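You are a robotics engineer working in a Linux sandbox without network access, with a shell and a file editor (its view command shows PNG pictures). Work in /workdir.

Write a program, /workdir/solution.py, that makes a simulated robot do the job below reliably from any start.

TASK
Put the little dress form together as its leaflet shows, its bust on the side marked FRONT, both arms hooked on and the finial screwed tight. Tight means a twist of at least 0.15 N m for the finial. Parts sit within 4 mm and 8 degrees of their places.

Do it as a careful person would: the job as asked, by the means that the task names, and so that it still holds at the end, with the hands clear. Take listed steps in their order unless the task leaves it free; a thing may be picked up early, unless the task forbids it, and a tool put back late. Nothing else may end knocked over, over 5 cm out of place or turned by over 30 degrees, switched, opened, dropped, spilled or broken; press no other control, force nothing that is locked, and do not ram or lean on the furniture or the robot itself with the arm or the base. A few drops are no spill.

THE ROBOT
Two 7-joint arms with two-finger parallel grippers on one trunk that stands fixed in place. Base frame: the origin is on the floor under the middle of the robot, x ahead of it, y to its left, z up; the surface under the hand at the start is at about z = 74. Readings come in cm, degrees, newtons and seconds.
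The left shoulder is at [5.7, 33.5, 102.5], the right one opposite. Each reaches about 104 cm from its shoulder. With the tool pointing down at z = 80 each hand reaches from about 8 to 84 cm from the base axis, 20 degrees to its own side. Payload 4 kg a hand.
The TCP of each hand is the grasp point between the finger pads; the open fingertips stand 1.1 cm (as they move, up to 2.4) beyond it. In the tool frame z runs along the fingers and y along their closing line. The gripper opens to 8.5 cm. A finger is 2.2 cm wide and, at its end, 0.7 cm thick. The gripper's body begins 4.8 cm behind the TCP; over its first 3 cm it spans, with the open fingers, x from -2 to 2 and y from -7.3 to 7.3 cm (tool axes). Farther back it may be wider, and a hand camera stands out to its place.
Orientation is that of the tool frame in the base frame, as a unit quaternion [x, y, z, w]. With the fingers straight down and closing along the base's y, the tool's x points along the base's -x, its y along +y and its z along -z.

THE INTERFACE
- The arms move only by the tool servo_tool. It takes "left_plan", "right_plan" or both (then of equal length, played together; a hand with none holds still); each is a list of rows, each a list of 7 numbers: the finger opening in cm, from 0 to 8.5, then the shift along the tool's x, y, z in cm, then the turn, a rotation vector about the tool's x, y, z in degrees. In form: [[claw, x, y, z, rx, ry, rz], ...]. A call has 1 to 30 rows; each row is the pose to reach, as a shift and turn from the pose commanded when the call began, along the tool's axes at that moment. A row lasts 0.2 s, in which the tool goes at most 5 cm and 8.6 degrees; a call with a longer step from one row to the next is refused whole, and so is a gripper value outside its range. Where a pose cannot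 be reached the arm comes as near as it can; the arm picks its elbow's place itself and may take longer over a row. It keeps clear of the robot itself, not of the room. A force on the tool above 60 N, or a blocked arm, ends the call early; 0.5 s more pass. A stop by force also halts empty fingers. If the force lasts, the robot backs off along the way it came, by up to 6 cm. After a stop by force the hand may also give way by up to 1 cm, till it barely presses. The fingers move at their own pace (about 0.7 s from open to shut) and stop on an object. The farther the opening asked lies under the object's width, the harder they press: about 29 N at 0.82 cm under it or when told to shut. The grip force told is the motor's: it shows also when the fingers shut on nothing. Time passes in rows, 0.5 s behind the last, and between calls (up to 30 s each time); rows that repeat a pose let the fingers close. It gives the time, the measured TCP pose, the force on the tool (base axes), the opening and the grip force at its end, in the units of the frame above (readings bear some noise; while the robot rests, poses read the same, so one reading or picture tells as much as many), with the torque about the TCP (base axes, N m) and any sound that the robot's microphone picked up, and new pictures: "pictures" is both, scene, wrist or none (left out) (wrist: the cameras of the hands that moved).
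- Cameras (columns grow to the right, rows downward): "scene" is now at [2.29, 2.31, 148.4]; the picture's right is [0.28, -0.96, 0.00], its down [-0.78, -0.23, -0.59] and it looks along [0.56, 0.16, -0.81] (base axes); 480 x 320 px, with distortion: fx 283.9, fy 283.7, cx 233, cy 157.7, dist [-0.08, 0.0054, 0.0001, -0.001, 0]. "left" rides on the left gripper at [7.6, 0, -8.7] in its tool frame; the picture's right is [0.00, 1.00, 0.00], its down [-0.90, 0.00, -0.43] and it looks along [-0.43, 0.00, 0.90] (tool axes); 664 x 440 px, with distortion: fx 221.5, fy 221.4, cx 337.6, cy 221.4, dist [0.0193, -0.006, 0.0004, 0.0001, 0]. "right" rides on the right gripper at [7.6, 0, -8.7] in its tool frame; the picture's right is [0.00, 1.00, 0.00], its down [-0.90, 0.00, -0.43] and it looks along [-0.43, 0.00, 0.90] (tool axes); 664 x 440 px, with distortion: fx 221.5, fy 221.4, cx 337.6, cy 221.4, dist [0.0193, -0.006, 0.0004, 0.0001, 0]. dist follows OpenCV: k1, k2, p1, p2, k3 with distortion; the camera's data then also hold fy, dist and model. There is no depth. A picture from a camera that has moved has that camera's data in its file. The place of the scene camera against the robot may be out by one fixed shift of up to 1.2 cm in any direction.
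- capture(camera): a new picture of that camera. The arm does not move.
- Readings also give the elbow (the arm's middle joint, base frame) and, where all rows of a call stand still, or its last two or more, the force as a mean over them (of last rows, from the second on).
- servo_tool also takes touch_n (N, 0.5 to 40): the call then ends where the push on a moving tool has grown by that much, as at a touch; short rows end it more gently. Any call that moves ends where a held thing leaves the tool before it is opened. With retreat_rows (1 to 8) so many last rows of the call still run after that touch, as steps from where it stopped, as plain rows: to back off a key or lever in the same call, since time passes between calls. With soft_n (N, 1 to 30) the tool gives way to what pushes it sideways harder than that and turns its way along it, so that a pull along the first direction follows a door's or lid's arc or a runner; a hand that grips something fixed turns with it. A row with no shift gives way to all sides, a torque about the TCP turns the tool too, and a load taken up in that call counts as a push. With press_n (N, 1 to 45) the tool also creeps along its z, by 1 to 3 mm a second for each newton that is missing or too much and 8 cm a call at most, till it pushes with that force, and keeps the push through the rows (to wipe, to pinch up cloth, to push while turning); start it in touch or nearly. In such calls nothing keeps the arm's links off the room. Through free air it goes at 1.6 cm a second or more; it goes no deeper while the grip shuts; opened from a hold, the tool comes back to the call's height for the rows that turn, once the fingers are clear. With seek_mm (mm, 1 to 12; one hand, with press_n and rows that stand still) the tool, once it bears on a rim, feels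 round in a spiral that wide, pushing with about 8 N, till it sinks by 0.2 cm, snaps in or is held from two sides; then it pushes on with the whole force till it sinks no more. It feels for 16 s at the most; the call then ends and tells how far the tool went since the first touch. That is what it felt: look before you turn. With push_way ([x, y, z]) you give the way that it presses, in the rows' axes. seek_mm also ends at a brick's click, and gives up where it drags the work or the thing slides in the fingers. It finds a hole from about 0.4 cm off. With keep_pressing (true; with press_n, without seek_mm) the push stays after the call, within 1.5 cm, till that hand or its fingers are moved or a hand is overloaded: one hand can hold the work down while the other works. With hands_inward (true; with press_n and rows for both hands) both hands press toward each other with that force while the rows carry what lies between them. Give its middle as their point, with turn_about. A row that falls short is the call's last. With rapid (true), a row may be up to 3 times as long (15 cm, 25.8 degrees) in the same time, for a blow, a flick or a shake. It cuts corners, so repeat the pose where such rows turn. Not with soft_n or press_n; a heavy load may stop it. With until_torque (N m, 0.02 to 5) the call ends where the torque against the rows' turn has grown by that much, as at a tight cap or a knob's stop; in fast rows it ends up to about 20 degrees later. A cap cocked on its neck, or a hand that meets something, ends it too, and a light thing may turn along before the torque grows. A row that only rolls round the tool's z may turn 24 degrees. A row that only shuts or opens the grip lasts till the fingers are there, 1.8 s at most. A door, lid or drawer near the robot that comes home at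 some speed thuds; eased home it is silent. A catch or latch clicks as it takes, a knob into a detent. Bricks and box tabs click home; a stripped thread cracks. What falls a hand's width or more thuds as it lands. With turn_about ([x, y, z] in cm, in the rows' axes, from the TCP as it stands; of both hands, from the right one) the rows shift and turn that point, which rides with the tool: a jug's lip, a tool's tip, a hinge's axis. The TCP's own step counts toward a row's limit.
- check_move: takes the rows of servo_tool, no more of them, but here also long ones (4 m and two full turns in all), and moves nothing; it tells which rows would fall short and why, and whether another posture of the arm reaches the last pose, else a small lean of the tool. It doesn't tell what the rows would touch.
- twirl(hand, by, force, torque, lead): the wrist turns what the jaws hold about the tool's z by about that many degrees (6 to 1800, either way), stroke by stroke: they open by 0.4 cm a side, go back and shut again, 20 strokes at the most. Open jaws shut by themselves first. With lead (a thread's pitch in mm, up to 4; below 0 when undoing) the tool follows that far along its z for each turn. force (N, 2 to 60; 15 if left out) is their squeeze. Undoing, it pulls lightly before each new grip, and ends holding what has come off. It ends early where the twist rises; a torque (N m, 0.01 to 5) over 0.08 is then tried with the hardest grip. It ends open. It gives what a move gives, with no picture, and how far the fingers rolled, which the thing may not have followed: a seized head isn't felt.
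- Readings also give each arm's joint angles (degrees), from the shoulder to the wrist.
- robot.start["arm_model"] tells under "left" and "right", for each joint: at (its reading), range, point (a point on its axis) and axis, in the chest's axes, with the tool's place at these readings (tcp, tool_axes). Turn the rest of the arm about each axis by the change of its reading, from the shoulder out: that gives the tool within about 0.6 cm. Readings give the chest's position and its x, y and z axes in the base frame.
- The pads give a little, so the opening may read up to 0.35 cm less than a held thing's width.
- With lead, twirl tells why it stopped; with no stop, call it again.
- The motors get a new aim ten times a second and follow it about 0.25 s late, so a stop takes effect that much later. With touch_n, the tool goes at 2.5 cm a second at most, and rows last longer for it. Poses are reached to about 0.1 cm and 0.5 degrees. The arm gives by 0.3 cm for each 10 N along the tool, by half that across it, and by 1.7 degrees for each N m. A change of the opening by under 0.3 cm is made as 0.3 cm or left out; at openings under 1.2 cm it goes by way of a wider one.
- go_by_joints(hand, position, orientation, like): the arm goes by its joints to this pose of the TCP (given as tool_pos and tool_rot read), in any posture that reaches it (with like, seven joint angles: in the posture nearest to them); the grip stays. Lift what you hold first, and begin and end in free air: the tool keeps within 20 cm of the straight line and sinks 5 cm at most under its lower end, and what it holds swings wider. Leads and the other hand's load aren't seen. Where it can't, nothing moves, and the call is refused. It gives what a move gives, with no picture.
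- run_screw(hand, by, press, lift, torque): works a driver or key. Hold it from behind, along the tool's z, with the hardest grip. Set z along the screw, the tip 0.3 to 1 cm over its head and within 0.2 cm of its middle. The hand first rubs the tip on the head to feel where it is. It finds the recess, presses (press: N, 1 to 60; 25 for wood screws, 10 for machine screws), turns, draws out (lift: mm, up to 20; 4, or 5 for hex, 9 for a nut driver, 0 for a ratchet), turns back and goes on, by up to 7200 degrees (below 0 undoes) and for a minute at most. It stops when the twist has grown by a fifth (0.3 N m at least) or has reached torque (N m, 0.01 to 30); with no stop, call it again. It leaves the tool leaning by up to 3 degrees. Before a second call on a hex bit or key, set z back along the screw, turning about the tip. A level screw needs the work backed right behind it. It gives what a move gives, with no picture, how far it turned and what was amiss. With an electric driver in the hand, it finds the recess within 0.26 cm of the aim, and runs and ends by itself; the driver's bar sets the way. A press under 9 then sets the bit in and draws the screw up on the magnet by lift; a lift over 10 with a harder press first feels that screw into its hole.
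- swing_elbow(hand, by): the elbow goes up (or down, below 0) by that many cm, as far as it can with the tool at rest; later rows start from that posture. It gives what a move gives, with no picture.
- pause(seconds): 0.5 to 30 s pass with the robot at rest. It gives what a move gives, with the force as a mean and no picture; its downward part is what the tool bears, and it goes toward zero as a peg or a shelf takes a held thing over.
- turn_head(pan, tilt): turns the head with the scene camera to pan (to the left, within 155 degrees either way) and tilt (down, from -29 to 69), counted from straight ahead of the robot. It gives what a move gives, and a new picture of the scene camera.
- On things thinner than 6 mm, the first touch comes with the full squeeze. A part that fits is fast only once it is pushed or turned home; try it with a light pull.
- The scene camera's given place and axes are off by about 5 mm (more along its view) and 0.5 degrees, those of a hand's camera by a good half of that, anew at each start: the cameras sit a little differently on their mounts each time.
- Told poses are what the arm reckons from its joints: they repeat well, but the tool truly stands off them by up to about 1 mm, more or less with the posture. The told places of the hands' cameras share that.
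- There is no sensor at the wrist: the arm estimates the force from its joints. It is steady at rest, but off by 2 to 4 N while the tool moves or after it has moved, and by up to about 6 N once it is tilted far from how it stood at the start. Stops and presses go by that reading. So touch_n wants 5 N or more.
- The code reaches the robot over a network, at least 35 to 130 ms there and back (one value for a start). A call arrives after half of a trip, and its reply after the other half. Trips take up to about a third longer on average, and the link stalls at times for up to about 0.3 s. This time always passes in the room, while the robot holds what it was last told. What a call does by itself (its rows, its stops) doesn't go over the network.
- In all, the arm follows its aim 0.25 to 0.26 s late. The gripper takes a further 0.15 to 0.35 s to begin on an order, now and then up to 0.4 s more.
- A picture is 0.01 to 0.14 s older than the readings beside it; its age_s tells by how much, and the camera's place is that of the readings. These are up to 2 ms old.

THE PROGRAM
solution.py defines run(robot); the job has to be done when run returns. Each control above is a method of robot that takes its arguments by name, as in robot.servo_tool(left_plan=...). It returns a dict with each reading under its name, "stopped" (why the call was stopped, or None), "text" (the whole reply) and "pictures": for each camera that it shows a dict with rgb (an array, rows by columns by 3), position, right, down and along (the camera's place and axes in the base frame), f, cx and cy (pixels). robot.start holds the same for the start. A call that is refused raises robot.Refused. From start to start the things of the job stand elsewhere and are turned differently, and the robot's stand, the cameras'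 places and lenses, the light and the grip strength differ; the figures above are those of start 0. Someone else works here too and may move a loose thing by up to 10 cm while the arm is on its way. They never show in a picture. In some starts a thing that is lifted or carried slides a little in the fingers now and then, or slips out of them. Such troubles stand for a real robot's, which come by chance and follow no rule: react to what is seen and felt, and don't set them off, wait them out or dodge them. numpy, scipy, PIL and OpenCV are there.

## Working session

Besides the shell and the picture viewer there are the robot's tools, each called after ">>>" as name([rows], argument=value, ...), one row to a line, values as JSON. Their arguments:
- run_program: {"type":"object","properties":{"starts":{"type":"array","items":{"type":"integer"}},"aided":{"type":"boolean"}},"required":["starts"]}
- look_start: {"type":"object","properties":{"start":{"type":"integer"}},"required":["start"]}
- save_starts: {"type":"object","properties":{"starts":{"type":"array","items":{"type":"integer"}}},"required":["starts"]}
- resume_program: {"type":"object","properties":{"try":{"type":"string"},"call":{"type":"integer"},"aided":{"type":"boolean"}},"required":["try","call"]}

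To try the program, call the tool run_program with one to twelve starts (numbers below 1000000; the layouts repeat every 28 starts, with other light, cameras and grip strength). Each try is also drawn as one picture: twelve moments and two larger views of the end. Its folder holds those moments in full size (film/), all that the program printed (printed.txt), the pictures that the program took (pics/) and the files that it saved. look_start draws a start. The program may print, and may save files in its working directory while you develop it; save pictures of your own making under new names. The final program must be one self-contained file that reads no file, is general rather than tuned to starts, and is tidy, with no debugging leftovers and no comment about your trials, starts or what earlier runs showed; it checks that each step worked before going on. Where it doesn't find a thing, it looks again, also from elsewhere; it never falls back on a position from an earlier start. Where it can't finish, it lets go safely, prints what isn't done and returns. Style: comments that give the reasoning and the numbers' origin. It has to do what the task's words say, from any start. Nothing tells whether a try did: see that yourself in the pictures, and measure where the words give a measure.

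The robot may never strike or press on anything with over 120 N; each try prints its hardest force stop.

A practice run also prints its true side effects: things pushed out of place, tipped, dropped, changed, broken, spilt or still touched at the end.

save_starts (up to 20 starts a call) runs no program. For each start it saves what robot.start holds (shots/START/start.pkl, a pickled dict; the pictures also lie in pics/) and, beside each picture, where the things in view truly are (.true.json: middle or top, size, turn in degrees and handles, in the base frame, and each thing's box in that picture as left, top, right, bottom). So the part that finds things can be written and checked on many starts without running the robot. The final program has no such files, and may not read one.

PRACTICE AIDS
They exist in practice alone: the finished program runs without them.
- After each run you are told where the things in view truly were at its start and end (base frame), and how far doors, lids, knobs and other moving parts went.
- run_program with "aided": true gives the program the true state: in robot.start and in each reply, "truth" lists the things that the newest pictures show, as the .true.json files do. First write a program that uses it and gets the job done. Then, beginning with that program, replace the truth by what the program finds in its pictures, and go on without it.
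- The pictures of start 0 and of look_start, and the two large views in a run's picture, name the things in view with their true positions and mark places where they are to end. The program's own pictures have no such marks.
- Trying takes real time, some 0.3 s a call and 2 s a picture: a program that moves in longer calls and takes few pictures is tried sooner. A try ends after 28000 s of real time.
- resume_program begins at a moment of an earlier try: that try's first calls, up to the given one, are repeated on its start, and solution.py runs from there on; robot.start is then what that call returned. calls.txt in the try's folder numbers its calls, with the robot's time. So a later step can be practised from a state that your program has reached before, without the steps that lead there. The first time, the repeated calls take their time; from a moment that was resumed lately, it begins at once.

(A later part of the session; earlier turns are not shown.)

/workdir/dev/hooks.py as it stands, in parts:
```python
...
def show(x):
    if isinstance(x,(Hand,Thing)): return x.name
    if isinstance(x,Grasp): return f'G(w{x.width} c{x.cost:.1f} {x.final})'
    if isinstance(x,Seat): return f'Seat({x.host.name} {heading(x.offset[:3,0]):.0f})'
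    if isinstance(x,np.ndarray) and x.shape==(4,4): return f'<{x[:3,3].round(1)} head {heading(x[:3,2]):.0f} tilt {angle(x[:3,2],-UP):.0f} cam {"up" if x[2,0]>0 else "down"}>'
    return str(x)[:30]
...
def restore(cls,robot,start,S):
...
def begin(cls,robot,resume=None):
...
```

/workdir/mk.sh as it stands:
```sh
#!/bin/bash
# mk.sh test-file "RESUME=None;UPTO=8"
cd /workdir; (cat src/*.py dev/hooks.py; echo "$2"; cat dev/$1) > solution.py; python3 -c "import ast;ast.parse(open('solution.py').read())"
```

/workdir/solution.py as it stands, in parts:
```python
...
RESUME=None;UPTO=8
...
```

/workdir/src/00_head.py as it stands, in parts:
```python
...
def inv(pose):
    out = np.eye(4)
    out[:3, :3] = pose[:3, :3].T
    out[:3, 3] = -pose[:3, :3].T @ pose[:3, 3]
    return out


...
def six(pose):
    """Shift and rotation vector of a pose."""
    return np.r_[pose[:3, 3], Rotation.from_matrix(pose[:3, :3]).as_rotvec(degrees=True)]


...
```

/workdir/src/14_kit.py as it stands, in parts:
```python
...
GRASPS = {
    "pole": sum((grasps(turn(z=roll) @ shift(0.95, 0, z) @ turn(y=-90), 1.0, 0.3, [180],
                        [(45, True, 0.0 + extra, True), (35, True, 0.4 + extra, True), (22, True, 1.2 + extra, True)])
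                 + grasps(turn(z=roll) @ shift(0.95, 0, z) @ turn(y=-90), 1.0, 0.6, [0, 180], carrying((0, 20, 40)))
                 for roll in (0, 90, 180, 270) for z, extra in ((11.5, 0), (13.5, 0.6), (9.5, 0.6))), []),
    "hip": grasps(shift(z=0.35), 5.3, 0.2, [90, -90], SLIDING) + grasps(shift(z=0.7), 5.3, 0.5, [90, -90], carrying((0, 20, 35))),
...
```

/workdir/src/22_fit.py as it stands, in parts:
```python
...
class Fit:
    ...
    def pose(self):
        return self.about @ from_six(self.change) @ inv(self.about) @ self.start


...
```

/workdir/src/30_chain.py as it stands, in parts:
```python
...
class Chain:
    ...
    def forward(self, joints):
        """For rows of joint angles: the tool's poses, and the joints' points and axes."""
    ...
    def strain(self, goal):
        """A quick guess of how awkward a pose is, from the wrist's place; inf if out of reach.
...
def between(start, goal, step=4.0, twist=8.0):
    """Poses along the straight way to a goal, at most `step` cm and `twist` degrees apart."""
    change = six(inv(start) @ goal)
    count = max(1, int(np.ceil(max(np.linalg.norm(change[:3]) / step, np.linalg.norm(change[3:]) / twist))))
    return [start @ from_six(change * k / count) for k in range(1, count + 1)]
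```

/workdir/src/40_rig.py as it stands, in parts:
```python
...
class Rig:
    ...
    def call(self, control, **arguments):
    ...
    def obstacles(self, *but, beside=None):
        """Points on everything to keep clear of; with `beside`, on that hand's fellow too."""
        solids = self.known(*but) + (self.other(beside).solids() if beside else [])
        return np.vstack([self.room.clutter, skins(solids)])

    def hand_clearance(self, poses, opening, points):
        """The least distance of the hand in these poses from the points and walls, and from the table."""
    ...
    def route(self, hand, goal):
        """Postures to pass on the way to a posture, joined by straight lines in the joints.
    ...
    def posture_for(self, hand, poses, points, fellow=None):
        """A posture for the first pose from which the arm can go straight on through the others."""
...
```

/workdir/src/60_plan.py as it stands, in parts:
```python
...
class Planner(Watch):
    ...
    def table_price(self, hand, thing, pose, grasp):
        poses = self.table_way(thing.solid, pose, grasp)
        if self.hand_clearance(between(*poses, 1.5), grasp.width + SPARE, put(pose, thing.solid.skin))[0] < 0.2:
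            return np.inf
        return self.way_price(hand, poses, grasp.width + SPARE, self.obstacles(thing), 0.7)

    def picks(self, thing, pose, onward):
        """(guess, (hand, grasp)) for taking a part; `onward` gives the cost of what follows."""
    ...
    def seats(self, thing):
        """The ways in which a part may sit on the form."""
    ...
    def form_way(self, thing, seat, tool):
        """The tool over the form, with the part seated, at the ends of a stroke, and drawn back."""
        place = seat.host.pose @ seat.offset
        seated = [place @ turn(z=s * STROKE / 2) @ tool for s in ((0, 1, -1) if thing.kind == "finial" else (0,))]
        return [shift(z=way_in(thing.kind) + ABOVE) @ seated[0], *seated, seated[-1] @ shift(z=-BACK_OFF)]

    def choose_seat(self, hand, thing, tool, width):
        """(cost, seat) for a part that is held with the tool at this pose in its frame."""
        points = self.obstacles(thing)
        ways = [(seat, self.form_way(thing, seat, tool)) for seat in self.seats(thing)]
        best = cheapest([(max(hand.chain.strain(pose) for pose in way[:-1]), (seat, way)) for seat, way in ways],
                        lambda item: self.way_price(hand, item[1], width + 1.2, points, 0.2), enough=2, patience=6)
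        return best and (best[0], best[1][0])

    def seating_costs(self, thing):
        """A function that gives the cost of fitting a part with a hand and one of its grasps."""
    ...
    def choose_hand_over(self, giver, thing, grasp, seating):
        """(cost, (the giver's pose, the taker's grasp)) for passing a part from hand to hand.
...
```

```bash
cd /workdir; ls -la --time-style=full-iso runs/020_start16 runs/020_start11 | grep -v "^total"; grep -v "in hand\|form foot" runs/020_start16/printed.txt | cut -c1-200 | head -120
```

```text
runs/020_start11:
drwxr-xr-x  4 agent agent     4096 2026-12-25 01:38:14.587300581 +0000 .
drwxr-xr-x 23 agent agent     4096 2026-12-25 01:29:15.431300581 +0000 ..
-rw-r--r--  1 agent agent     5338 1970-01-01 00:00:00.000000000 +0000 calls.txt
drwxr-xr-x  2 agent agent     4096 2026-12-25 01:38:14.243300581 +0000 film
-rw-r--r--  1 agent agent  1265163 1970-01-01 00:00:00.000000000 +0000 film.png
-rw-r--r--  1 agent agent 26657699 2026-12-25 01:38:04.203300581 +0000 log.pkl
drwxr-xr-x  2 agent agent     4096 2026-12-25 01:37:49.040228340 +0000 pics
-rw-r--r--  1 agent agent    18134 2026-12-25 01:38:02.811300581 +0000 printed.txt
-rw-r--r--  1 agent agent   106173 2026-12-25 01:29:15.443709775 +0000 solution.py

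runs/020_start16:
drwxr-xr-x  4 agent agent     4096 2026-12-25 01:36:33.135300581 +0000 .
drwxr-xr-x 23 agent agent     4096 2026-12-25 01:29:15.431300581 +0000 ..
-rw-r--r--  1 agent agent     3638 1970-01-01 00:00:00.000000000 +0000 calls.txt
drwxr-xr-x  2 agent agent     4096 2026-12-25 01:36:33.027300581 +0000 film
-rw-r--r--  1 agent agent  1283690 1970-01-01 00:00:00.000000000 +0000 film.png
-rw-r--r--  1 agent agent 18785398 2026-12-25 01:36:23.891300581 +0000 log.pkl
drwxr-xr-x  2 agent agent     4096 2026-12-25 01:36:19.532580893 +0000 pics
-rw-r--r--  1 agent agent    13473 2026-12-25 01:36:22.919300581 +0000 printed.txt
-rw-r--r--  1 agent agent   106173 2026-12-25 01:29:15.311300581 +0000 solution.py
[1 t=4 cpu=4] go_to left <[ 50.  20. 102.] head 90 tilt 0 cam down>
[6 t=20 cpu=4] go_to left <[ 67.  27. 100.] head 0 tilt 25 cam up>
[9 t=26 cpu=4] go_to left <[66.  6. 98.] head 0 tilt 30 cam up>
[12 t=31 cpu=4] go_to left <[52.  8. 96.] head 180 tilt 0 cam down>
[15 t=34 cpu=5] park left
[18 t=39 cpu=5] go_to right <[ 50. -20. 102.] head -90 tilt 0 cam down>
[21 t=46 cpu=5] go_to right <[ 67. -27. 100.] head 0 tilt 25 cam up>
[24 t=52 cpu=6] go_to right <[66. -6. 98.] head 0 tilt 30 cam up>
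[27 t=56 cpu=6] go_to right <[52. -8. 96.] head -180 tilt 0 cam down>
[30 t=60 cpu=6] park right
foot [68.49 -0.03 75.32] tilt 0.0 yaw 179.9 | err [-0.01 -0.03  0.02] true yaw -90.0 tilt 0
bust [ 79.44 -18.76  77.94] tilt 0.0 yaw -23.9 | err [ 0.04 -0.06 -0.06] true yaw 66.0 tilt 0
hip [52.25  3.69 76.31] tilt 0.0 yaw 58.3 | err [ 0.05 -0.01  0.01] true yaw 148.0 tilt 0
waist [64.18 24.69 75.3 ] tilt 0.0 yaw 144.6 | err [-0.02 -0.01 -0.  ] true yaw -125.0 tilt 0
pole [71.07  9.21 75.34] tilt 94.8 yaw 13.2 | err [-0.03  0.01  0.04] true yaw -77.0 tilt 95
arm 1 [52.2  -4.85 74.76] tilt 88.1 yaw -101.6 | err [ 0.   -0.05  0.06] true yaw -84.0 tilt 88
arm 2 [ 55.63 -21.81  74.78] tilt 87.9 yaw -115.8 | err [ 0.03 -0.01  0.08] true yaw -97.0 tilt 88
finial [ 62.97 -30.36  75.43] tilt 0.0 yaw -0.0 | err [-0.03 -0.06  0.03] true yaw -161.0 tilt 0
cap [56.58 13.28 74.47] tilt 0.0 yaw 0.0 | err [-0.02 -0.02 -0.03] true yaw 175.0 tilt 0
{'left': array([-0.17,  0.17, -0.39, -0.13, -0.08, -0.56]), 'right': array([ 0.13, -0.09,  0.18,  0.22,  0.04, -0.19])} back 86.39999999999978 left 59.60000000000193 5640
== state 32: pole
[32 t=65 cpu=107] pick pole left G(w1.0 c0.0 True)
[33 t=96 cpu=107] go_to left <[69.8  8.9 82.4] head 13 tilt 50 cam up>
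  [37|v10] recheck hip: sup 0.00/0 ch [0. 0. 0. 0. 0. 0.] [52.25  3.69 76.31] tilt 0.0 yaw 58.3 | err [ 0.05 -0.01  0.01] true yaw 148.0 tilt 0
  [37|v10] recheck pole: sup 0.89/176 ch [ 0.07 -0.01  0.03 -0.    0.12 -0.01] [71.    9.21 75.37] tilt 94.9 yaw 13.2 | err [-0.1   0.01  0.07] true yaw -77.0 tilt 95
  [37|v10] recheck arm 1: sup 0.00/0 ch [0. 0. 0. 0. 0. 0.] [52.2  -4.85 74.76] tilt 88.1 yaw -101.6 | err [ 0.   -0.05  0.06] true yaw -84.0 tilt 88
  [37|v10] recheck cap: sup 0.00/0 ch [0. 0. 0. 0. 0. 0.] [56.58 13.28 74.47] tilt 0.0 yaw 0.0 | err [-0.02 -0.02 -0.03] true yaw 175.0 tilt 0
== state 43: pole
[43 t=117 cpu=108] insert left Seat(foot 90)
[43 t=117 cpu=108] go_to left <[68.5  1.5 91.7] head -90 tilt 46 cam down>
[48 t=140 cpu=120] go_to right <[58.  -0.1 84.4] head 0 tilt 35 cam down>
  [53|v13] host foot: sup 0.96/353 ch [-0.   -0.01  0.01  0.02 -0.12 -0.01] [68.48 -0.06 75.32] tilt 0.1 yaw -180.0 | err [-0.02 -0.06  0.02] true yaw -90.0 tilt 0
  [53|v13] load pole: sup 0.79/269 ch [ 0.09  0.   -0.13  0.18 -0.73  0.04] [68.5  -0.1  90.56] tilt 0.7 yaw -89.9 | err [0.   0.   0.06] true yaw 0.0 tilt 1
  [53] miss pole: [-0.04  0.18 -1.64] [1.65 0.71]
  [56|v15] host foot: sup 0.89/355 ch [-0.   -0.   -0.    0.01 -0.07 -0.02] [68.49 -0.08 75.32] tilt 0.2 yaw 179.9 | err [-0.01 -0.08  0.02] true yaw -90.0 tilt 0
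  [56|v15] load pole: sup 0.78/268 ch [ 0.01 -0.    0.   -0.03  0.02 -0.02] [68.53 -0.07 88.96] tilt 0.2 yaw -89.9 | err [ 0.03 -0.07  0.06] true yaw 0.0 tilt 0
  [56] miss pole: [-0.05  0.02 -0.04] [0.06 0.34]
  [57] servo_tool stopped: stopped in row 23 (left hand): the force on the tool changed by as much as was asked; the commanded pose now lies on the row's line, as far along as the tool got {'left': ar
  [57] lowered pole: 1.4 [-0.9  1.5 -1.6]
  [61|v17] host foot: sup 0.89/348 ch [-0.   -0.    0.    0.02 -0.06  0.01] [68.5  -0.07 75.32] tilt 0.3 yaw 179.9 | err [ 0.   -0.07  0.02] true yaw -90.0 tilt 0
  [61|v17] load pole: sup 0.78/267 ch [ 0.    0.    0.   -0.03  0.39 -0.02] [68.41 -0.1  88.97] tilt 0.6 yaw -90.5 | err [ 0.01 -0.   -0.03] true yaw -1.0 tilt 1
  [61] miss pole: [ 0.17 -0.07 -0.05] [0.19 0.72]
  [64|v19] host foot: sup 0.90/355 ch [-0.   -0.    0.    0.01 -0.05  0.  ] [68.48 -0.08 75.32] tilt 0.3 yaw 180.0 | err [-0.02 -0.08  0.02] true yaw -90.0 tilt 0
  [64|v19] load pole: sup 0.76/267 ch [ 0.    0.    0.    0.04  0.04 -0.02] [68.61 -0.13 88.97] tilt 0.6 yaw -90.1 | err [ 0.01 -0.03 -0.03] true yaw 0.0 tilt 1
  [64] miss pole: [-0.05 -0.06 -0.05] [0.09 0.58]
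  [67] lowered pole: 0.06 [-1.7  1.4 12.1]
  [72|v21] host pole: sup 0.92/276 ch [-0.01  0.02  0.02  0.01  0.14 -0.03] [68.51 -0.08 86.39] tilt 0.2 yaw 180.0 | err [ 0.01 -0.08 -0.01] true yaw 0.0 tilt 0
== state 72: hip
[72 t=180 cpu=125] pick hip right G(w5.3 c0.0 True)
[73 t=182 cpu=125] go_to right <[51.6  4.1 83.2] head -32 tilt 44 cam down>
  [76|v22] recheck hip: sup 0.72/167 ch [ 0.06 -0.07 -0.    0.    0.    0.6 ] [52.3   3.62 76.3 ] tilt 0.0 yaw 58.9 | err [ 0.1  -0.08  0.  ] true yaw 148.0 tilt 0
== state 82: hip
[82 t=198 cpu=126] insert right Seat(pole 0)
[82 t=198 cpu=126] go_to right <[ 68.5  -0.9 103. ] head 90 tilt 44 cam down>
[86 t=214 cpu=129] go_to left <[55.  -0.1 99.3] head 0 tilt 50 cam down>
  [92|v25] host pole: sup 0.74/283 ch [ 0.01  0.    0.   -0.02  0.04  0.02] [68.52 -0.05 86.39] tilt 0.1 yaw 180.0 | err [ 0.02 -0.05 -0.01] true yaw 0.0 tilt 0
  [92|v25] load hip: sup 0.66/224 ch [-0.03 -0.01 -0.03  0.26  0.55  0.04] [ 68.51  -0.12 102.76] tilt 0.6 yaw 179.9 | err [ 0.01 -0.02  0.06] true yaw -91.0 tilt 0
  [92] miss hip: [ 0.05  0.1  -1.77] [1.77 0.49]
  [95|v27] host pole: sup 0.70/283 ch [-0.    0.    0.   -0.02  0.04  0.13] [68.54 -0.06 86.4 ] tilt 0.1 yaw -179.8 | err [ 0.04 -0.06 -0.  ] true yaw 0.0 tilt 0
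  [95|v27] load hip: sup 0.71/239 ch [-0.02  0.01 -0.01 -0.13  0.29 -0.02] [ 68.53  -0.07 100.97] tilt 0.7 yaw 179.9 | err [0.03 0.03 0.07] true yaw -91.0 tilt 1
  [95] miss hip: [0.01 0.04 0.03] [0.05 0.81]
  [100] lowered hip: 0.02 [-5.1 -2.8 16. ]
  [105|v29] host hip: sup 0.83/175 ch [-0.02 -0.    0.01  0.03 -0.01  0.04] [68.53  0.02 83.37] tilt 0.1 yaw -179.5 | err [-0.07  0.02  0.07] true yaw -91.0 tilt 0
== state 105: waist
[105 t=257 cpu=133] pick waist left G(w4.4 c0.0 True)
[106 t=259 cpu=133] go_to left <[63.9 24.3 81.6] head 55 tilt 44 cam down>
  [109|v30] recheck waist: sup 0.00/136 ch [-0.01  0.01  0.    0.    0.   -0.02] [64.17 24.7  75.3 ] tilt 0.0 yaw 144.5 | err [ 1.07 -9.   -0.  ] true yaw -119.0 tilt 0
  [109|v30] recheck cap: sup 0.00/0 ch [0. 0. 0. 0. 0. 0.] [56.58 13.28 74.47] tilt 0.0 yaw 0.0 | err [-0.02 -0.02 -0.03] true yaw 175.0 tilt 0
Trouble: the waist is no longer where it lay.
== state 109: waist
[109 t=263 cpu=134] find_lost
[110 t=264 cpu=134] go_to left <[ 50.  20. 102.] head 90 tilt 0 cam down>
[114 t=270 cpu=134] go_to left <[ 67.  27. 100.] head 0 tilt 25 cam up>
[117 t=277 cpu=135] go_to left <[ 66.   6. 104.] head 0 tilt 30 cam up>
[120 t=281 cpu=135] go_to left <[52.  8. 96.] head 180 tilt 0 cam down>
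[123 t=285 cpu=135] park left
[126 t=290 cpu=136] go_to right <[ 50. -20. 102.] head -90 tilt 0 cam down>
[131 t=302 cpu=136] go_to right <[ 67. -27. 100.] head 0 tilt 25 cam up>
[134 t=309 cpu=137] go_to right <[ 66.  -6. 104.] head 0 tilt 30 cam up>
[137 t=313 cpu=137] go_to right <[52. -8. 96.] head -180 tilt 0 cam down>
[140 t=316 cpu=138] park right
[142 t=321 cpu=145] pick waist left G(w4.4 c0.0 True)
[143 t=329 cpu=145] go_to left <[62.9 33.2 81.6] head 62 tilt 44 cam down>
  [147|v39] recheck waist: sup 0.84/132 ch [ 0.05  0.12  0.01  0.   -0.   -0.93] [63.14 33.75 75.3 ] tilt 0.0 yaw -29.0 | err [0.04 0.05 0.  ] true yaw -119.0 tilt 0
  [147|v39] recheck cap: sup 0.00/0 ch [0. 0. 0. 0. 0. 0.] [56.58 13.28 74.47] tilt 0.0 yaw 0.0 | err [-0.02 -0.02 -0.03] true yaw 175.0 tilt 0
== state 153: waist
[153 t=347 cpu=146] insert left Seat(pole 0)
[153 t=347 cpu=146] go_to left <[ 68.5   0.5 103.3] head -90 tilt 47 cam down>
Trouble: go_by_joints was refused: it found no way there; nothing moved.
== state 154: waist
[154 t=354 cpu=148] insert left Seat(pole 0)
[154 t=354 cpu=148] go_to left <[ 68.5   0.5 103.3] head -90 tilt 47 cam down>
Trouble: go_by_joints was refused: it found no way there; nothing moved.
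== state 154: waist
[154 t=354 cpu=150] insert left Seat(pole 0)
[154 t=354 cpu=150] go_to left <[ 68.5   0.5 103.3] head -90 tilt 47 cam down>
Trouble: go_by_joints was refused: it found no way there; nothing moved.
== state 154: waist
[154 t=354 cpu=152] insert left Seat(pole 0)
[154 t=354 cpu=152] go_to left <[ 68.5   0.5 103.3] head -90 tilt 47 cam down>
Trouble: go_by_joints was refused: it found no way there; nothing moved.
== state 154: waist
[154 t=354 cpu=153] insert left Seat(pole 0)
[154 t=354 cpu=153] go_to left <[ 68.5   0.5 103.3] head -90 tilt 47 cam down>
Trouble: go_by_joints was refused: it found no way there; nothing moved.
== state 154: waist
[154 t=354 cpu=155] insert left Seat(pole 0)
[154 t=354 cpu=155] go_to left <[ 68.5   0.5 103.3] head -90 tilt 47 cam down>
Trouble: go_by_joints was refused: it found no way there; nothing moved.
== state 154: waist
[154 t=354 cpu=157] insert left Seat(pole 0)
[154 t=354 cpu=157] go_to left <[ 68.5   0.5 103.3] head -90 tilt 47 cam down>
Trouble: go_by_joints was refused: it found no way there; nothing moved.
== state 154: waist
[154 t=354 cpu=159] insert left Seat(pole 0)
[154 t=354 cpu=159] go_to left <[ 68.5   0.5 103.3] head -90 tilt 47 cam down>
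Trouble: go_by_joints was refused: it found no way there; nothing moved.
== state 154: waist
[154 t=354 cpu=160] insert left Seat(pole 0)
[154 t=354 cpu=160] go_to left <[ 68.5   0.5 103.3] head -90 tilt 47 cam down>
```

```bash
cd /workdir; grep -v "in hand\|form foot\|go_to\| host \| load " runs/020_start11/printed.txt | cut -c1-200 | head -90
```

```text
[13 t=25 cpu=5] park left
[28 t=50 cpu=6] park right
foot [ 68.52 -10.    75.3 ] tilt 0.0 yaw 179.9 | err [ 0.02 -0.   -0.  ] true yaw -90.0 tilt 0
bust [56.46 -7.04 77.95] tilt 0.0 yaw 158.9 | err [-0.04 -0.04 -0.05] true yaw -111.0 tilt 0
hip [54.63 18.42 76.26] tilt 0.0 yaw -3.1 | err [ 0.03  0.02 -0.04] true yaw -93.0 tilt 0
waist [56.74  6.06 75.24] tilt 0.0 yaw 22.9 | err [ 0.04 -0.04 -0.06] true yaw -67.0 tilt 0
pole [75.02  2.86 75.68] tilt 90.7 yaw 36.0 | err [ 0.02  0.06 -0.02] true yaw -44.0 tilt 91
arm 1 [ 54.47 -18.15  74.72] tilt 88.0 yaw -79.5 | err [-0.03 -0.05  0.02] true yaw -62.0 tilt 88
arm 2 [ 63.02 -30.23  74.68] tilt 88.0 yaw -111.1 | err [ 0.02 -0.13 -0.02] true yaw -93.0 tilt 88
finial [ 77.3  -29.    75.38] tilt 0.0 yaw 0.0 | err [ 0.1  -0.   -0.02] true yaw -152.0 tilt 0
cap [73.45 21.79 74.43] tilt 0.0 yaw 0.0 | err [-0.05 -0.01 -0.07] true yaw -35.0 tilt 0
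{'left': array([ 0.1 , -0.02, -0.54,  0.45,  0.12,  0.01]), 'right': array([ 0.41,  0.26, -0.06,  0.2 ,  0.08,  0.03])} back 89.19999999999978 left 49.600000000001785 5094
== state 30: pole
[30 t=54 cpu=107] pick pole right G(w1.0 c0.0 True)
  [35|v10] recheck bust: sup 0.00/0 ch [0. 0. 0. 0. 0. 0.] [56.46 -7.04 77.95] tilt 0.0 yaw 158.9 | err [-0.04 -0.04 -0.05] true yaw -111.0 tilt 0
  [35|v10] recheck waist: sup 0.00/0 ch [0. 0. 0. 0. 0. 0.] [56.74  6.06 75.24] tilt 0.0 yaw 22.9 | err [ 0.04 -0.04 -0.06] true yaw -67.0 tilt 0
  [35|v10] recheck pole: sup 0.88/188 ch [ 0.01 -0.04  0.02  0.03  0.23 -0.04] [74.98  2.88 75.7 ] tilt 90.9 yaw 36.6 | err [-0.02  0.08 -0.  ] true yaw -44.0 tilt 91
== state 41: pole
[41 t=104 cpu=108] insert right Seat(foot 180)
  [52] miss pole: [-0.04  0.05 -1.7 ] [1.7  0.51]
  [55] miss pole: [-0.03 -0.07 -0.04] [0.09 0.35]
  [58] miss pole: [ 0.09  0.04 -0.02] [0.1  0.29]
  [61] lowered pole: 0.05 [-1.   3.5 15.7]
== state 66: hip
[66 t=157 cpu=123] pick hip left G(w5.3 c0.0 False)
  [72|v20] recheck hip: sup 0.79/137 ch [-0.03  0.04  0.02 -0.   -0.    0.76] [54.6  18.45 76.28] tilt 0.0 yaw -2.3 | err [-0.    0.05 -0.02] true yaw -93.0 tilt 0
== state 78: hip
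[78 t=184 cpu=126] put_down left <[44. 14. 74.] head 0 tilt 180 cam down>
  [85|v22] recheck bust: sup 0.00/0 ch [0. 0. 0. 0. 0. 0.] [56.46 -7.04 77.95] tilt 0.0 yaw 158.9 | err [-0.04 -0.04 -0.05] true yaw -111.0 tilt 0
  [85|v22] recheck hip: sup 0.85/136 ch [-0.01 -0.05 -0.   -0.    0.    0.03] [43.98 13.95 76.41] tilt 0.1 yaw -0.0 | err [-0.02 -0.05  0.11] true yaw -90.0 tilt 0
== state 85: hip
[85 t=199 cpu=127] pick hip right G(w5.3 c0.0 True)
[86 t=201 cpu=127] park left
  [93|v23] recheck bust: sup 0.00/0 ch [0. 0. 0. 0. 0. 0.] [56.46 -7.04 77.95] tilt 0.0 yaw 158.9 | err [-0.04 -0.04 -0.05] true yaw -111.0 tilt 0
  [93|v23] recheck hip: sup 0.72/165 ch [ 0.04  0.06 -0.01 -0.    0.    1.46] [44.02 14.01 76.4 ] tilt 0.1 yaw 1.5 | err [0.02 0.01 0.1 ] true yaw -90.0 tilt 0
== state 99: hip
[99 t=230 cpu=129] insert right Seat(pole 180)
  [108] miss hip: [-0.06  0.09 -1.72] [1.72 1.84]
  [111] miss hip: [0.02 0.03 0.02] [0.04 0.4 ]
  [116] lowered hip: -0.0 [ 0.5 -0.4 13.5]
== state 121: waist
[121 t=274 cpu=134] pick waist left G(w4.4 c0.0 True)
  [127|v31] recheck waist: sup 0.82/131 ch [ 0.   -0.06  0.03 -0.   -0.   -0.18] [56.74  6.   75.27] tilt 0.0 yaw 22.7 | err [ 0.04 -0.1  -0.03] true yaw -67.0 tilt 0
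  [127|v31] recheck cap: sup 0.00/0 ch [0. 0. 0. 0. 0. 0.] [73.45 21.79 74.43] tilt 0.0 yaw 0.0 | err [-0.05 -0.01 -0.07] true yaw -35.0 tilt 0
== state 133: waist
[133 t=299 cpu=135] insert left Seat(pole 180)
  [143] miss waist: [-0.04 -0.22 -1.82] [1.84 0.35]
  [146] miss waist: [ 0.01  0.05 -0.04] [0.06 0.32]
  [150] lowered waist: 0.01 [ 1.4 -0.7 11.7]
== state 155: bust
[155 t=349 cpu=144] pick bust right G(w2.65 c0.3 True)
[156 t=353 cpu=144] park left
  [161|v39] recheck bust: sup 0.78/198 ch [ 0.09 -0.06 -0.   -0.   -0.    0.11] [56.56 -7.11 77.95] tilt 0.0 yaw 159.0 | err [ 0.06 -0.11 -0.05] true yaw -111.0 tilt 0
== state 167: bust
[167 t=371 cpu=145] insert right Seat(pole 0)
  [175] miss bust: [ 0.07 -0.01 -1.83] [1.83 0.13]
  [178] miss bust: [-0.01 -0.01  0.05] [0.05 0.03]
  [182] lowered bust: 0.0 [-0.1  0.  11.2]
== state 187: arm 1
[187 t=412 cpu=153] pick arm 1 right G(w1.55 c0.0 False)
  [191|v47] recheck arm 1: sup 0.98/142 ch [-0.05 -0.    0.05  0.3   0.03  0.01] [ 54.52 -18.12  74.77] tilt 88.1 yaw -78.5 | err [ 0.02 -0.02  0.07] true yaw -62.0 tilt 88
== state 197: arm 1
[197 t=428 cpu=155] hand_over right <[ 49. -14.  85.] head 90 tilt 40 cam up> G(w1.8 c0.0 True)
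[213 t=459 cpu=156] park right
== state 214: arm 1
[214 t=462 cpu=157] insert left Seat(bust 180)
  [224] miss arm 1: [-0.03  0.07 -1.85] [1.86 0.21]
  [227] miss arm 1: [-0.   -0.01  0.01] [0.01 0.31]
  [229] lowered arm 1: -0.04 [1.9 1.1 9.8]
== state 234: arm 2
Trouble: no way is found to take the arm 2.
== state 234: arm 2
Trouble: no way is found to take the arm 2.
== state 234: arm 2
Trouble: no way is found to take the arm 2.
== state 234: arm 2
Trouble: no way is found to take the arm 2.
== state 234: arm 2
Trouble: no way is found to take the arm 2.
== state 234: arm 2
Trouble: no way is found to take the arm 2.
== state 234: arm 2
Trouble: no way is found to take the arm 2.
== state 234: arm 2
Trouble: no way is found to take the arm 2.
== state 234: arm 2
Trouble: no way is found to take the arm 2.
== state 234: arm 2
Trouble: no way is found to take the arm 2.
== state 234: arm 2
```

```bash
cd /workdir; cat dev/lib.py; cat > /tmp/a.py <<'E'
exec(open('dev/lib.py').read()); exec(open('dev/hooks.py').read())
L=pickle.load(open('runs/020_start16/log.pkl','rb'))
for st in (153,154):
    w=restore(Fitter,None,L['start'],L['states'][st])
    h=w.hands['left']; print(h.joints,show(h.tool),h.chain.low,h.chain.high, 'right',w.hands['right'].joints,show(w.hands['right'].tool))
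    th=h.load
    best=w.choose_seat(h,th,inv(h.held),h.width)
    way=w.form_way(th,best[1],inv(h.held))
    j=w.posture_for(h,way,w.obstacles()); print('goal',j)
    stops=w.route(h,j)
    a=h.joints
    for stop in stops:
        count = int((np.abs(stop - a) / (35, 35, 45, 45, 60, 45, 110)).max()) + 1
        for p in np.linspace(a,stop,count+1)[1:]: print(p,show(h.chain.forward(p)[0][0]))
        a=stop; print('--')
E
python3 /tmp/a.py; cat dev/kin.py | head -50
```

```text
import glob,pickle,sys,time
sys.path.insert(0,'dev')
for _f in sorted(glob.glob('src/*.py')): exec(compile(open(_f).read(),_f,'exec'))
from mont import *
np.set_printoptions(precision=2,suppress=True,linewidth=200)
def load_log(d):
    L=pickle.load(open(d+'/log.pkl','rb'))
    for v in L['views']: v['pic']['rgb']=cv2.imdecode(np.frombuffer(v['pic']['rgb'],np.uint8),1)
    return L
def as_view(v,mount=None):
    w=View(v['pic'],v['mount'] if mount is None else mount,v['tool'],v['gap'])
    w.hides=[(hand_at(v['gap'],with_camera=False),v['tool']),(hand_at(v['other'][1]),v['other'][0])]
    return w
[ 12.3  51.1 -15.   95.1  72.9  59.   43.2] <[62.9 33.4 81.6] head 61 tilt 44 cam down> [-175. -126. -175.    2. -175. -117. -175.] [175. 126. 175. 145. 175. 117. 175.] right [-14.4   3.1 -15.  102.9   0.8  74.3  -0.8] <[ 38. -33. 105.] head -180 tilt 0 cam down>
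goal [  0.    51.97 -24.4   49.3  -27.93  70.62 -96.93]
[  1.87  44.35 -21.08  78.98  21.06  66.25 -26.3 ] <[57.2 23.5 86.4] head 123 tilt 7 cam down>
[ -8.57  37.6  -27.15  62.86 -30.79  73.49 -95.81] <[ 61.2   5.8 111.3] head -90 tilt 47 cam down>
--
[  0.    51.97 -24.4   49.3  -27.93  70.62 -96.93] <[ 68.5   0.5 103.3] head -90 tilt 47 cam down>
--
[  2.7  44.1 -19.5  78.9  19.8  66.1 -25.3] <[57.2 23.4 86.4] head 125 tilt 7 cam down> [-175. -126. -175.    2. -175. -117. -175.] [175. 126. 175. 145. 175. 117. 175.] right [-14.4   3.1 -15.  102.9   0.8  74.3  -0.8] <[ 38. -33. 105.] head -180 tilt 0 cam down>
goal [  0.    51.97 -24.4   49.3  -27.93  70.62 -96.93]
[ -8.57  37.6  -27.15  62.86 -30.79  73.49 -95.81] <[ 61.2   5.8 111.3] head -90 tilt 47 cam down>
--
[  0.    51.97 -24.4   49.3  -27.93  70.62 -96.93] <[ 68.5   0.5 103.3] head -90 tilt 47 cam down>
--
def skew(a): return np.array([[0,-a[2],a[1]],[a[2],0,-a[0]],[-a[1],a[0],0]])
class Chain:
    def __init__(s,start,h):
        m=start['arm_model'][h]; C=np.array(start['chest axes']).T; o=np.array(start['chest position'])
        s.at=np.array(m['at']); s.lo,s.hi=np.array(m['range']).T
        s.pt=np.array(m['point'])@C.T+o; s.ax=np.array([unit(C@a) for a in m['axis']])
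        s.tcp=C@m['tcp']+o; s.R=Rot.from_matrix(C@np.array(m['tool_axes']).T).as_matrix()
        s.K=np.array([skew(a) for a in s.ax]); s.K2=s.K@s.K
    def fk(s,q):
        """q (...,7) -> tcp, R, joint points, joint axes"""
        q=np.asarray(q,float); a=np.radians(q-s.at)
        R=np.broadcast_to(np.eye(3),q.shape[:-1]+(3,3)); t=np.zeros(q.shape[:-1]+(3,)); P=[];A=[]
        for i in range(7):
            p=R@s.pt[i]+t; P.append(p); A.append(R@s.ax[i])
            R=R@(np.eye(3)+np.sin(a[...,i,None,None])*s.K[i]+(1-np.cos(a[...,i,None,None]))*s.K2[i]); t=p-R@s.pt[i]
        return R@s.tcp+t,R@s.R,np.stack(P,-2),np.stack(A,-2)
    def ik(s,p,R,q,n=40,wrap=True):
        q=np.array(q,float,ndmin=2)
        for _ in range(n):
            t,Q,P,A=s.fk(q)
            e=np.concatenate([p-t,30*Rot.from_matrix(R@Q.transpose(0,2,1)).as_rotvec()],1)
            J=np.concatenate([np.cross(A,t[:,None]-P),30*A],2).transpose(0,2,1)
            d=(J.transpose(0,2,1)@np.linalg.solve(J@J.transpose(0,2,1)+4*np.eye(6),e[...,None]))[...,0]
            d=np.degrees(d); d*=np.minimum(1,30/(1e-9+abs(d).max(1)))[:,None]
            q=q+d
            if wrap: q[:,::2]=(q[:,::2]+180)%360-180
            q[:,1::2]=np.clip(q[:,1::2],s.lo[1::2],s.hi[1::2])
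        return q,np.linalg.norm(e,axis=1)
def postures(c,h,p,R):
    rng=np.random.default_rng(0); sg=1 if h=='left' else -1
    az=np.degrees(np.arctan2(p[1]-sg*33,p[0]-6))
    S=np.array([[-sg*az+e*0.3,45,e,70,j5,j6,0] for e in(-60,-30,0) for j5,j6 in((0,60),(90,60),(-90,60),(0,-50))],float)
    q,e=c.ik(p,R,S,60)
    q=q[e<0.05]
    if not len(q): return q
    m=np.minimum(q-c.lo,c.hi-q)
    cost=(np.maximum(0,40-m)**2).sum(1)/100+((q[:,2]+30)/40)**2+(q[:,4]/100)**2
    return q[np.argsort(cost)]
def jump(b,h,p,R):
    c=Chain(b.r.start,h); q=postures(c,h,np.asarray(p,float),R)
    if not len(q): print('no posture',h,p); return False
    try: b.last=b.r.go_by_joints(hand=h,position=[float(x) for x in p],orientation=Rot.from_matrix(R).as_quat().tolist(),like=q[0].tolist())
    except b.r.Refused as e: print('refused',e); return False
    p1,R1=b.pose(h)
    print(h,'jump',np.round(p,2),p1,round(np.degrees(Rot.from_matrix(R1.T@R).magnitude()),2),np.round(q[0]),b.last[h+'_joint angles'],b.last['stopped'],b.last['time_s'])
    return True
def cam_pose(target,look,down,dist):
    """tool pose whose camera looks along `look` at target, picture-down as near to `down` as it goes"""
    Cc=frame(CAMA,[-0.9,0,-0.43]); W=frame(look,down); R=W@Cc.T
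    return np.asarray(target,float)-unit(look)*dist-R@CAMP,R
```

```bash
cd /workdir; cat > dev/t_ref.py <<'E'
def run(robot):
    w=begin(Fitter,robot,RESUME); h=w.hands['left']
    a=h.joints.copy(); b=np.array([-8.57,37.6,-27.15,62.86,-30.79,73.49,-95.81])
    def go(p,like=True):
        goal=h.chain.forward(p)[0][0]
        try:
            r=w.call("go_by_joints", hand=h.name, position=goal[:3, 3].tolist(), orientation=Rotation.from_matrix(goal[:3, :3]).as_quat().tolist(),**({'like':p.tolist()} if like else {}))
            print('ok',show(goal),p,h.joints,r['time_s']); return True
        except Trouble as t: print('refused',show(goal),p,t)
    rows=[[0.0,*six(inv(h.tool)@h.chain.forward(p)[0][0]).tolist()] for p in np.linspace(a,b,25)[1:]]
    print(robot.check_move(left_plan=rows)['text'][:600])
    for f in (1,0.9,0.75,0.5,0.25):
        if go(a+(b-a)*f): break
    for f in (1,0.9,0.75,0.5):
        if go(a+(b-a)*f): break
    go(b,False)
    go(np.array([0,51.97,-24.4,49.3,-27.93,70.62,-96.93]))
E
./mk.sh t_ref.py "RESUME=('020_start16',154)"; sed -n 150,158p runs/020_start16/calls.txt
```

```text
150 342.4 s servo_tool
151 344.6 s servo_tool
152 346.6 s servo_tool
153 346.7 s capture
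154 354.4 s go_by_joints
155 374.2 s go_by_joints
156 376.7 s go_by_joints
157 379.5 s servo_tool
158 382.1 s servo_tool
```

>>> resume_program(try="020_start16", call=154, aided=true)

```text
start 16: the program ran to its end; ended at 362 s after 6 calls; force stops 0; side effects: df waist is still touched; picture: runs/021_start16/film.png
truly, at the start (base frame, cm): square pole middle [71.1, 9.2, 75.3], turned -77.0 degrees; hip section middle [52.2, 3.7, 76.3], turned 148.0 degrees; waist section middle [64.2, 24.7, 75.3], turned -125.0 degrees; bust section middle [79.4, -18.7, 78.0], turned 66.0 degrees; padded arm middle [52.2, -4.8, 74.7], turned -84.0 degrees; padded arm middle [55.6, -21.8, 74.7], turned -97.0 degrees; neck cap middle [56.6, 13.3, 74.5], turned 175.0 degrees; finial middle [63.0, -30.3, 75.4], turned -161.0 degrees; dress form foot middle [68.5, 0.0, 75.3], turned -90.0 degrees; broken gear middle [64.5, -40.5, 74.6], turned -90.0 degrees; pole holder middle [74.5, 25.0, 75.1], turned -90.0 degrees
truly, at the end (base frame, cm): square pole middle [68.5, 0.0, 86.4], turned -1.0 degrees; hip section middle [68.6, 0.0, 83.3], turned -91.0 degrees; waist section middle [68.5, 0.0, 101.9], turned 90.0 degrees; bust section middle [79.4, -18.7, 78.0], turned 66.0 degrees; padded arm middle [52.2, -4.8, 74.7], turned -84.0 degrees; padded arm middle [55.6, -21.8, 74.7], turned -97.0 degrees; neck cap middle [56.6, 13.3, 74.5], turned 175.0 degrees; finial middle [63.0, -30.3, 75.4], turned -161.0 degrees; dress form foot middle [68.5, 0.0, 75.3], turned -90.0 degrees; dress form leaflet middle [95.4, 3.3, 87.3], turned -90.0 degrees; pole holder middle [74.5, 25.0, 75.1], turned -90.0 degrees; broken gear middle [64.5, -40.5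, 74.6], turned -90.0 degrees
every row is in reach
refused <[ 61.2   5.8 111.3] head -90 tilt 47 cam down> [ -8.57  37.6  -27.15  62.86 -30.79  73.49 -95.81] go_by_joints was refused: it found no way there; nothing moved
ok <[ 60.7   7.  107.6] head -91 tilt 41 cam down> [ -7.44  38.25 -26.38  64.46 -25.73  72.75 -88.76] [ -6.6  38.  -25.   64.2 -26.4  73.3 -88.5] 358.8
ok <[ 61.2   5.8 111.3] head -90 tilt 47 cam down> [ -8.57  37.6  -27.15  62.86 -30.79  73.49 -95.81] [ -7.9  37.3 -25.5  63.  -32.1  73.9 -95. ] 360.0
ok <[ 61.2   5.8 111.3] head -90 tilt 47 cam down> [ -8.57  37.6  -27.15  62.86 -30.79  73.49 -95.81] [ -7.9  37.3 -25.5  62.9 -32.1  73.9 -95. ] 360.8
ok <[ 68.5   0.5 103.3] head -90 tilt 47 cam down> [  0.    51.97 -24.4   49.3  -27.93  70.62 -96.93] [  0.7  51.8 -22.5  49.2 -29.6  71.1 -96.1] 362.4
```

```bash
cd /workdir; ls shots | head -40 | tr '\n' ' '; ls shots/3 shots/3/pics; python3 - <<'E'
import json,glob
t=json.load(open(glob.glob('shots/3/pics/*scene*.true.json')[0]))
for x in (t if isinstance(t,list) else t['things'])[:20]: print(json.dumps(x)[:330])
E
```

```text
0 1 10 11 12 13 14 15 16 17 18 19 2 20 21 22 23 24 25 26 27 3 4 5 6 7 8 9 shots/3:
pics
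start.pkl

shots/3/pics:
000_left.json
000_left.png
000_left.true.json
000_right.json
000_right.png
000_right.true.json
000_scene.json
000_scene.png
000_scene.true.json
{"name": "square pole", "centre": [60.6, 28.5, 75.3], "size": [3.6, 3.6, 23.2], "yaw": 1.0, "tilt": 95, "foot_top_z": [72.5, 78.1], "box": [132, 153, 196, 163]}
{"name": "hip section", "centre": [74.1, 10.8, 76.3], "size": [8.2, 5.4, 4.6], "yaw": -92.0, "tilt": 0, "foot_top_z": [74.0, 78.6], "box": [206, 124, 226, 141]}
{"name": "waist section", "centre": [48.9, 14.6, 75.3], "size": [6.4, 4.5, 2.6], "yaw": 175.0, "tilt": 0, "foot_top_z": [74.0, 76.6], "box": [191, 179, 206, 199]}
{"name": "bust section", "centre": [75.9, -28.1, 78.0], "size": [8.9, 5.6, 8.0], "yaw": -66.0, "tilt": 0, "foot_top_z": [74.0, 82.0], "box": [308, 128, 326, 141]}
{"name": "padded arm", "centre": [52.6, -9.0, 74.7], "size": [2.9, 1.8, 10.3], "yaw": -87.0, "tilt": 88, "foot_top_z": [73.5, 76.0], "box": [266, 170, 275, 197]}
{"name": "padded arm", "centre": [55.6, -18.4, 74.7], "size": [2.9, 1.8, 10.3], "yaw": -89.0, "tilt": 88, "foot_top_z": [73.5, 76.0], "box": [294, 164, 302, 190]}
{"name": "neck cap", "centre": [72.8, -7.0, 74.5], "size": [2.9, 2.9, 1.0], "yaw": 91.0, "tilt": 0, "foot_top_z": [74.0, 75.0], "box": [258, 136, 266, 143]}
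{"name": "finial", "centre": [71.9, -14.6, 75.4], "size": [2.5, 2.5, 2.9], "yaw": -154.0, "tilt": 0, "foot_top_z": [74.0, 76.9], "box": [279, 137, 285, 145]}
{"name": "pole holder", "centre": [69.5, 30.0, 75.1], "size": [6.0, 6.0, 2.2], "yaw": -90.0, "tilt": 0, "foot_top_z": [74.0, 76.2], "box": [155, 133, 175, 149]}
{"name": "dress form foot", "centre": [63.5, 5.0, 75.3], "size": [11.6, 11.6, 2.6], "yaw": -90.0, "tilt": 0, "foot_top_z": [74.0, 76.6], "box": [214, 145, 246, 170]}
{"name": "broken gear", "centre": [59.5, -35.5, 74.6], "size": [4.9, 5.0, 1.2], "yaw": -90.0, "tilt": 0, "foot_top_z": [74.0, 75.2], "box": [336, 163, 350, 176]}
```

```bash
cd /workdir; cat > /tmp/a.py <<'E'
exec(open('dev/lib.py').read()); exec(open('dev/hooks.py').read())
L=pickle.load(open('runs/020_start11/log.pkl','rb'))
w=restore(Fitter,None,L['start'],L['states'][234])
th=w.things['arm 2']; seating=w.seating_costs(th)
for h in w.hands.values():
    print(h.name,[(i,round(seating(h,i),1)) for i,g in enumerate(GRASPS['arm']) if g.final])
for guess,(h,g) in sorted(w.picks(th,th.pose,lambda *_:4.0),key=lambda c:c[0])[:14]:
    c=w.table_price(h,th,th.pose,g); b=c<np.inf and w.choose_hand_over(h,th,g,seating)
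    print(round(guess,1),h.name,show(th.pose@g.tool),c,b and b[0])
seat=w.seats(th)[0]; pts=w.obstacles(th)
for h in w.hands.values():
  for g in GRASPS['arm']:
    if g.final:
        way=w.form_way(th,seat,g.tool); line = [way[0]] + [p for a, b in zip(way, way[1:]) for p in between(a, b, 1.5)]
        print(h.name,show(way[0]),[round(h.chain.strain(p),1) for p in way],w.hand_clearance(line,g.width+1.2,pts),w.posture_for(h,way,pts))
E
python3 /tmp/a.py
```

```text
left [(20, inf), (21, inf), (22, inf)]
right [(20, np.float64(1.3)), (21, np.float64(1.3)), (22, np.float64(1.3))]
4.0 right <[ 63.8 -30.6  76.6] head -111 tilt 6 cam down> 0.0 None
4.0 right <[ 63.8 -30.6  76.6] head -111 tilt 6 cam up> 0.0 None
4.7 right <[ 63.5 -30.6  76.8] head -21 tilt 19 cam down> 0.0 None
4.7 right <[ 63.5 -30.6  76.8] head -21 tilt 19 cam up> 0.0 None
5.5 right <[ 62.6 -30.5  76.8] head -11 tilt 38 cam down> 0.0 None
5.5 right <[ 62.6 -30.5  76.8] head -11 tilt 38 cam up> 0.0 None
5.9 right <[ 64.1 -30.6  76.8] head -168 tilt 23 cam down> 0.0 None
5.9 right <[ 64.1 -30.6  76.8] head -168 tilt 23 cam up> 0.0 None
6.5 left <[ 62.6 -30.5  76.8] head -11 tilt 38 cam down> 0.0 None
6.5 left <[ 62.6 -30.5  76.8] head -11 tilt 38 cam up> 0.0 None
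left <[ 68.4 -16.9  98.2] head 90 tilt 50 cam up> [inf, inf, inf] (np.float64(0.958671545333047), np.float64(18.08044904063297)) None
left <[ 68.4 -16.3  98.4] head 90 tilt 35 cam up> [inf, inf, inf] (np.float64(0.9102810629478739), np.float64(18.064485191583515)) None
left <[ 68.4 -16.9  98.2] head 90 tilt 50 cam down> [inf, inf, inf] (np.float64(0.9586715453330328), np.float64(18.080449040632985)) None
right <[ 68.4 -16.9  98.2] head 90 tilt 50 cam up> [np.float64(0.0), np.float64(0.0), np.float64(0.1)] (np.float64(0.958671545333047), np.float64(18.08044904063297)) [-18.44  55.   -28.47  56.68 -28.04  74.53  98.9 ]
right <[ 68.4 -16.3  98.4] head 90 tilt 35 cam up> [np.float64(0.1), np.float64(0.0), np.float64(0.2)] (np.float64(0.9102810629478739), np.float64(18.064485191583515)) [ -9.84  50.69 -22.73  52.64 -17.91  76.44  88.94]
right <[ 68.4 -16.9  98.2] head 90 tilt 50 cam down> [np.float64(0.0), np.float64(0.0), np.float64(0.1)] (np.float64(0.9586715453330328), np.float64(18.080449040632985)) [-18.44  55.02 -28.47  56.67 -28.04  74.54 -81.09]
```

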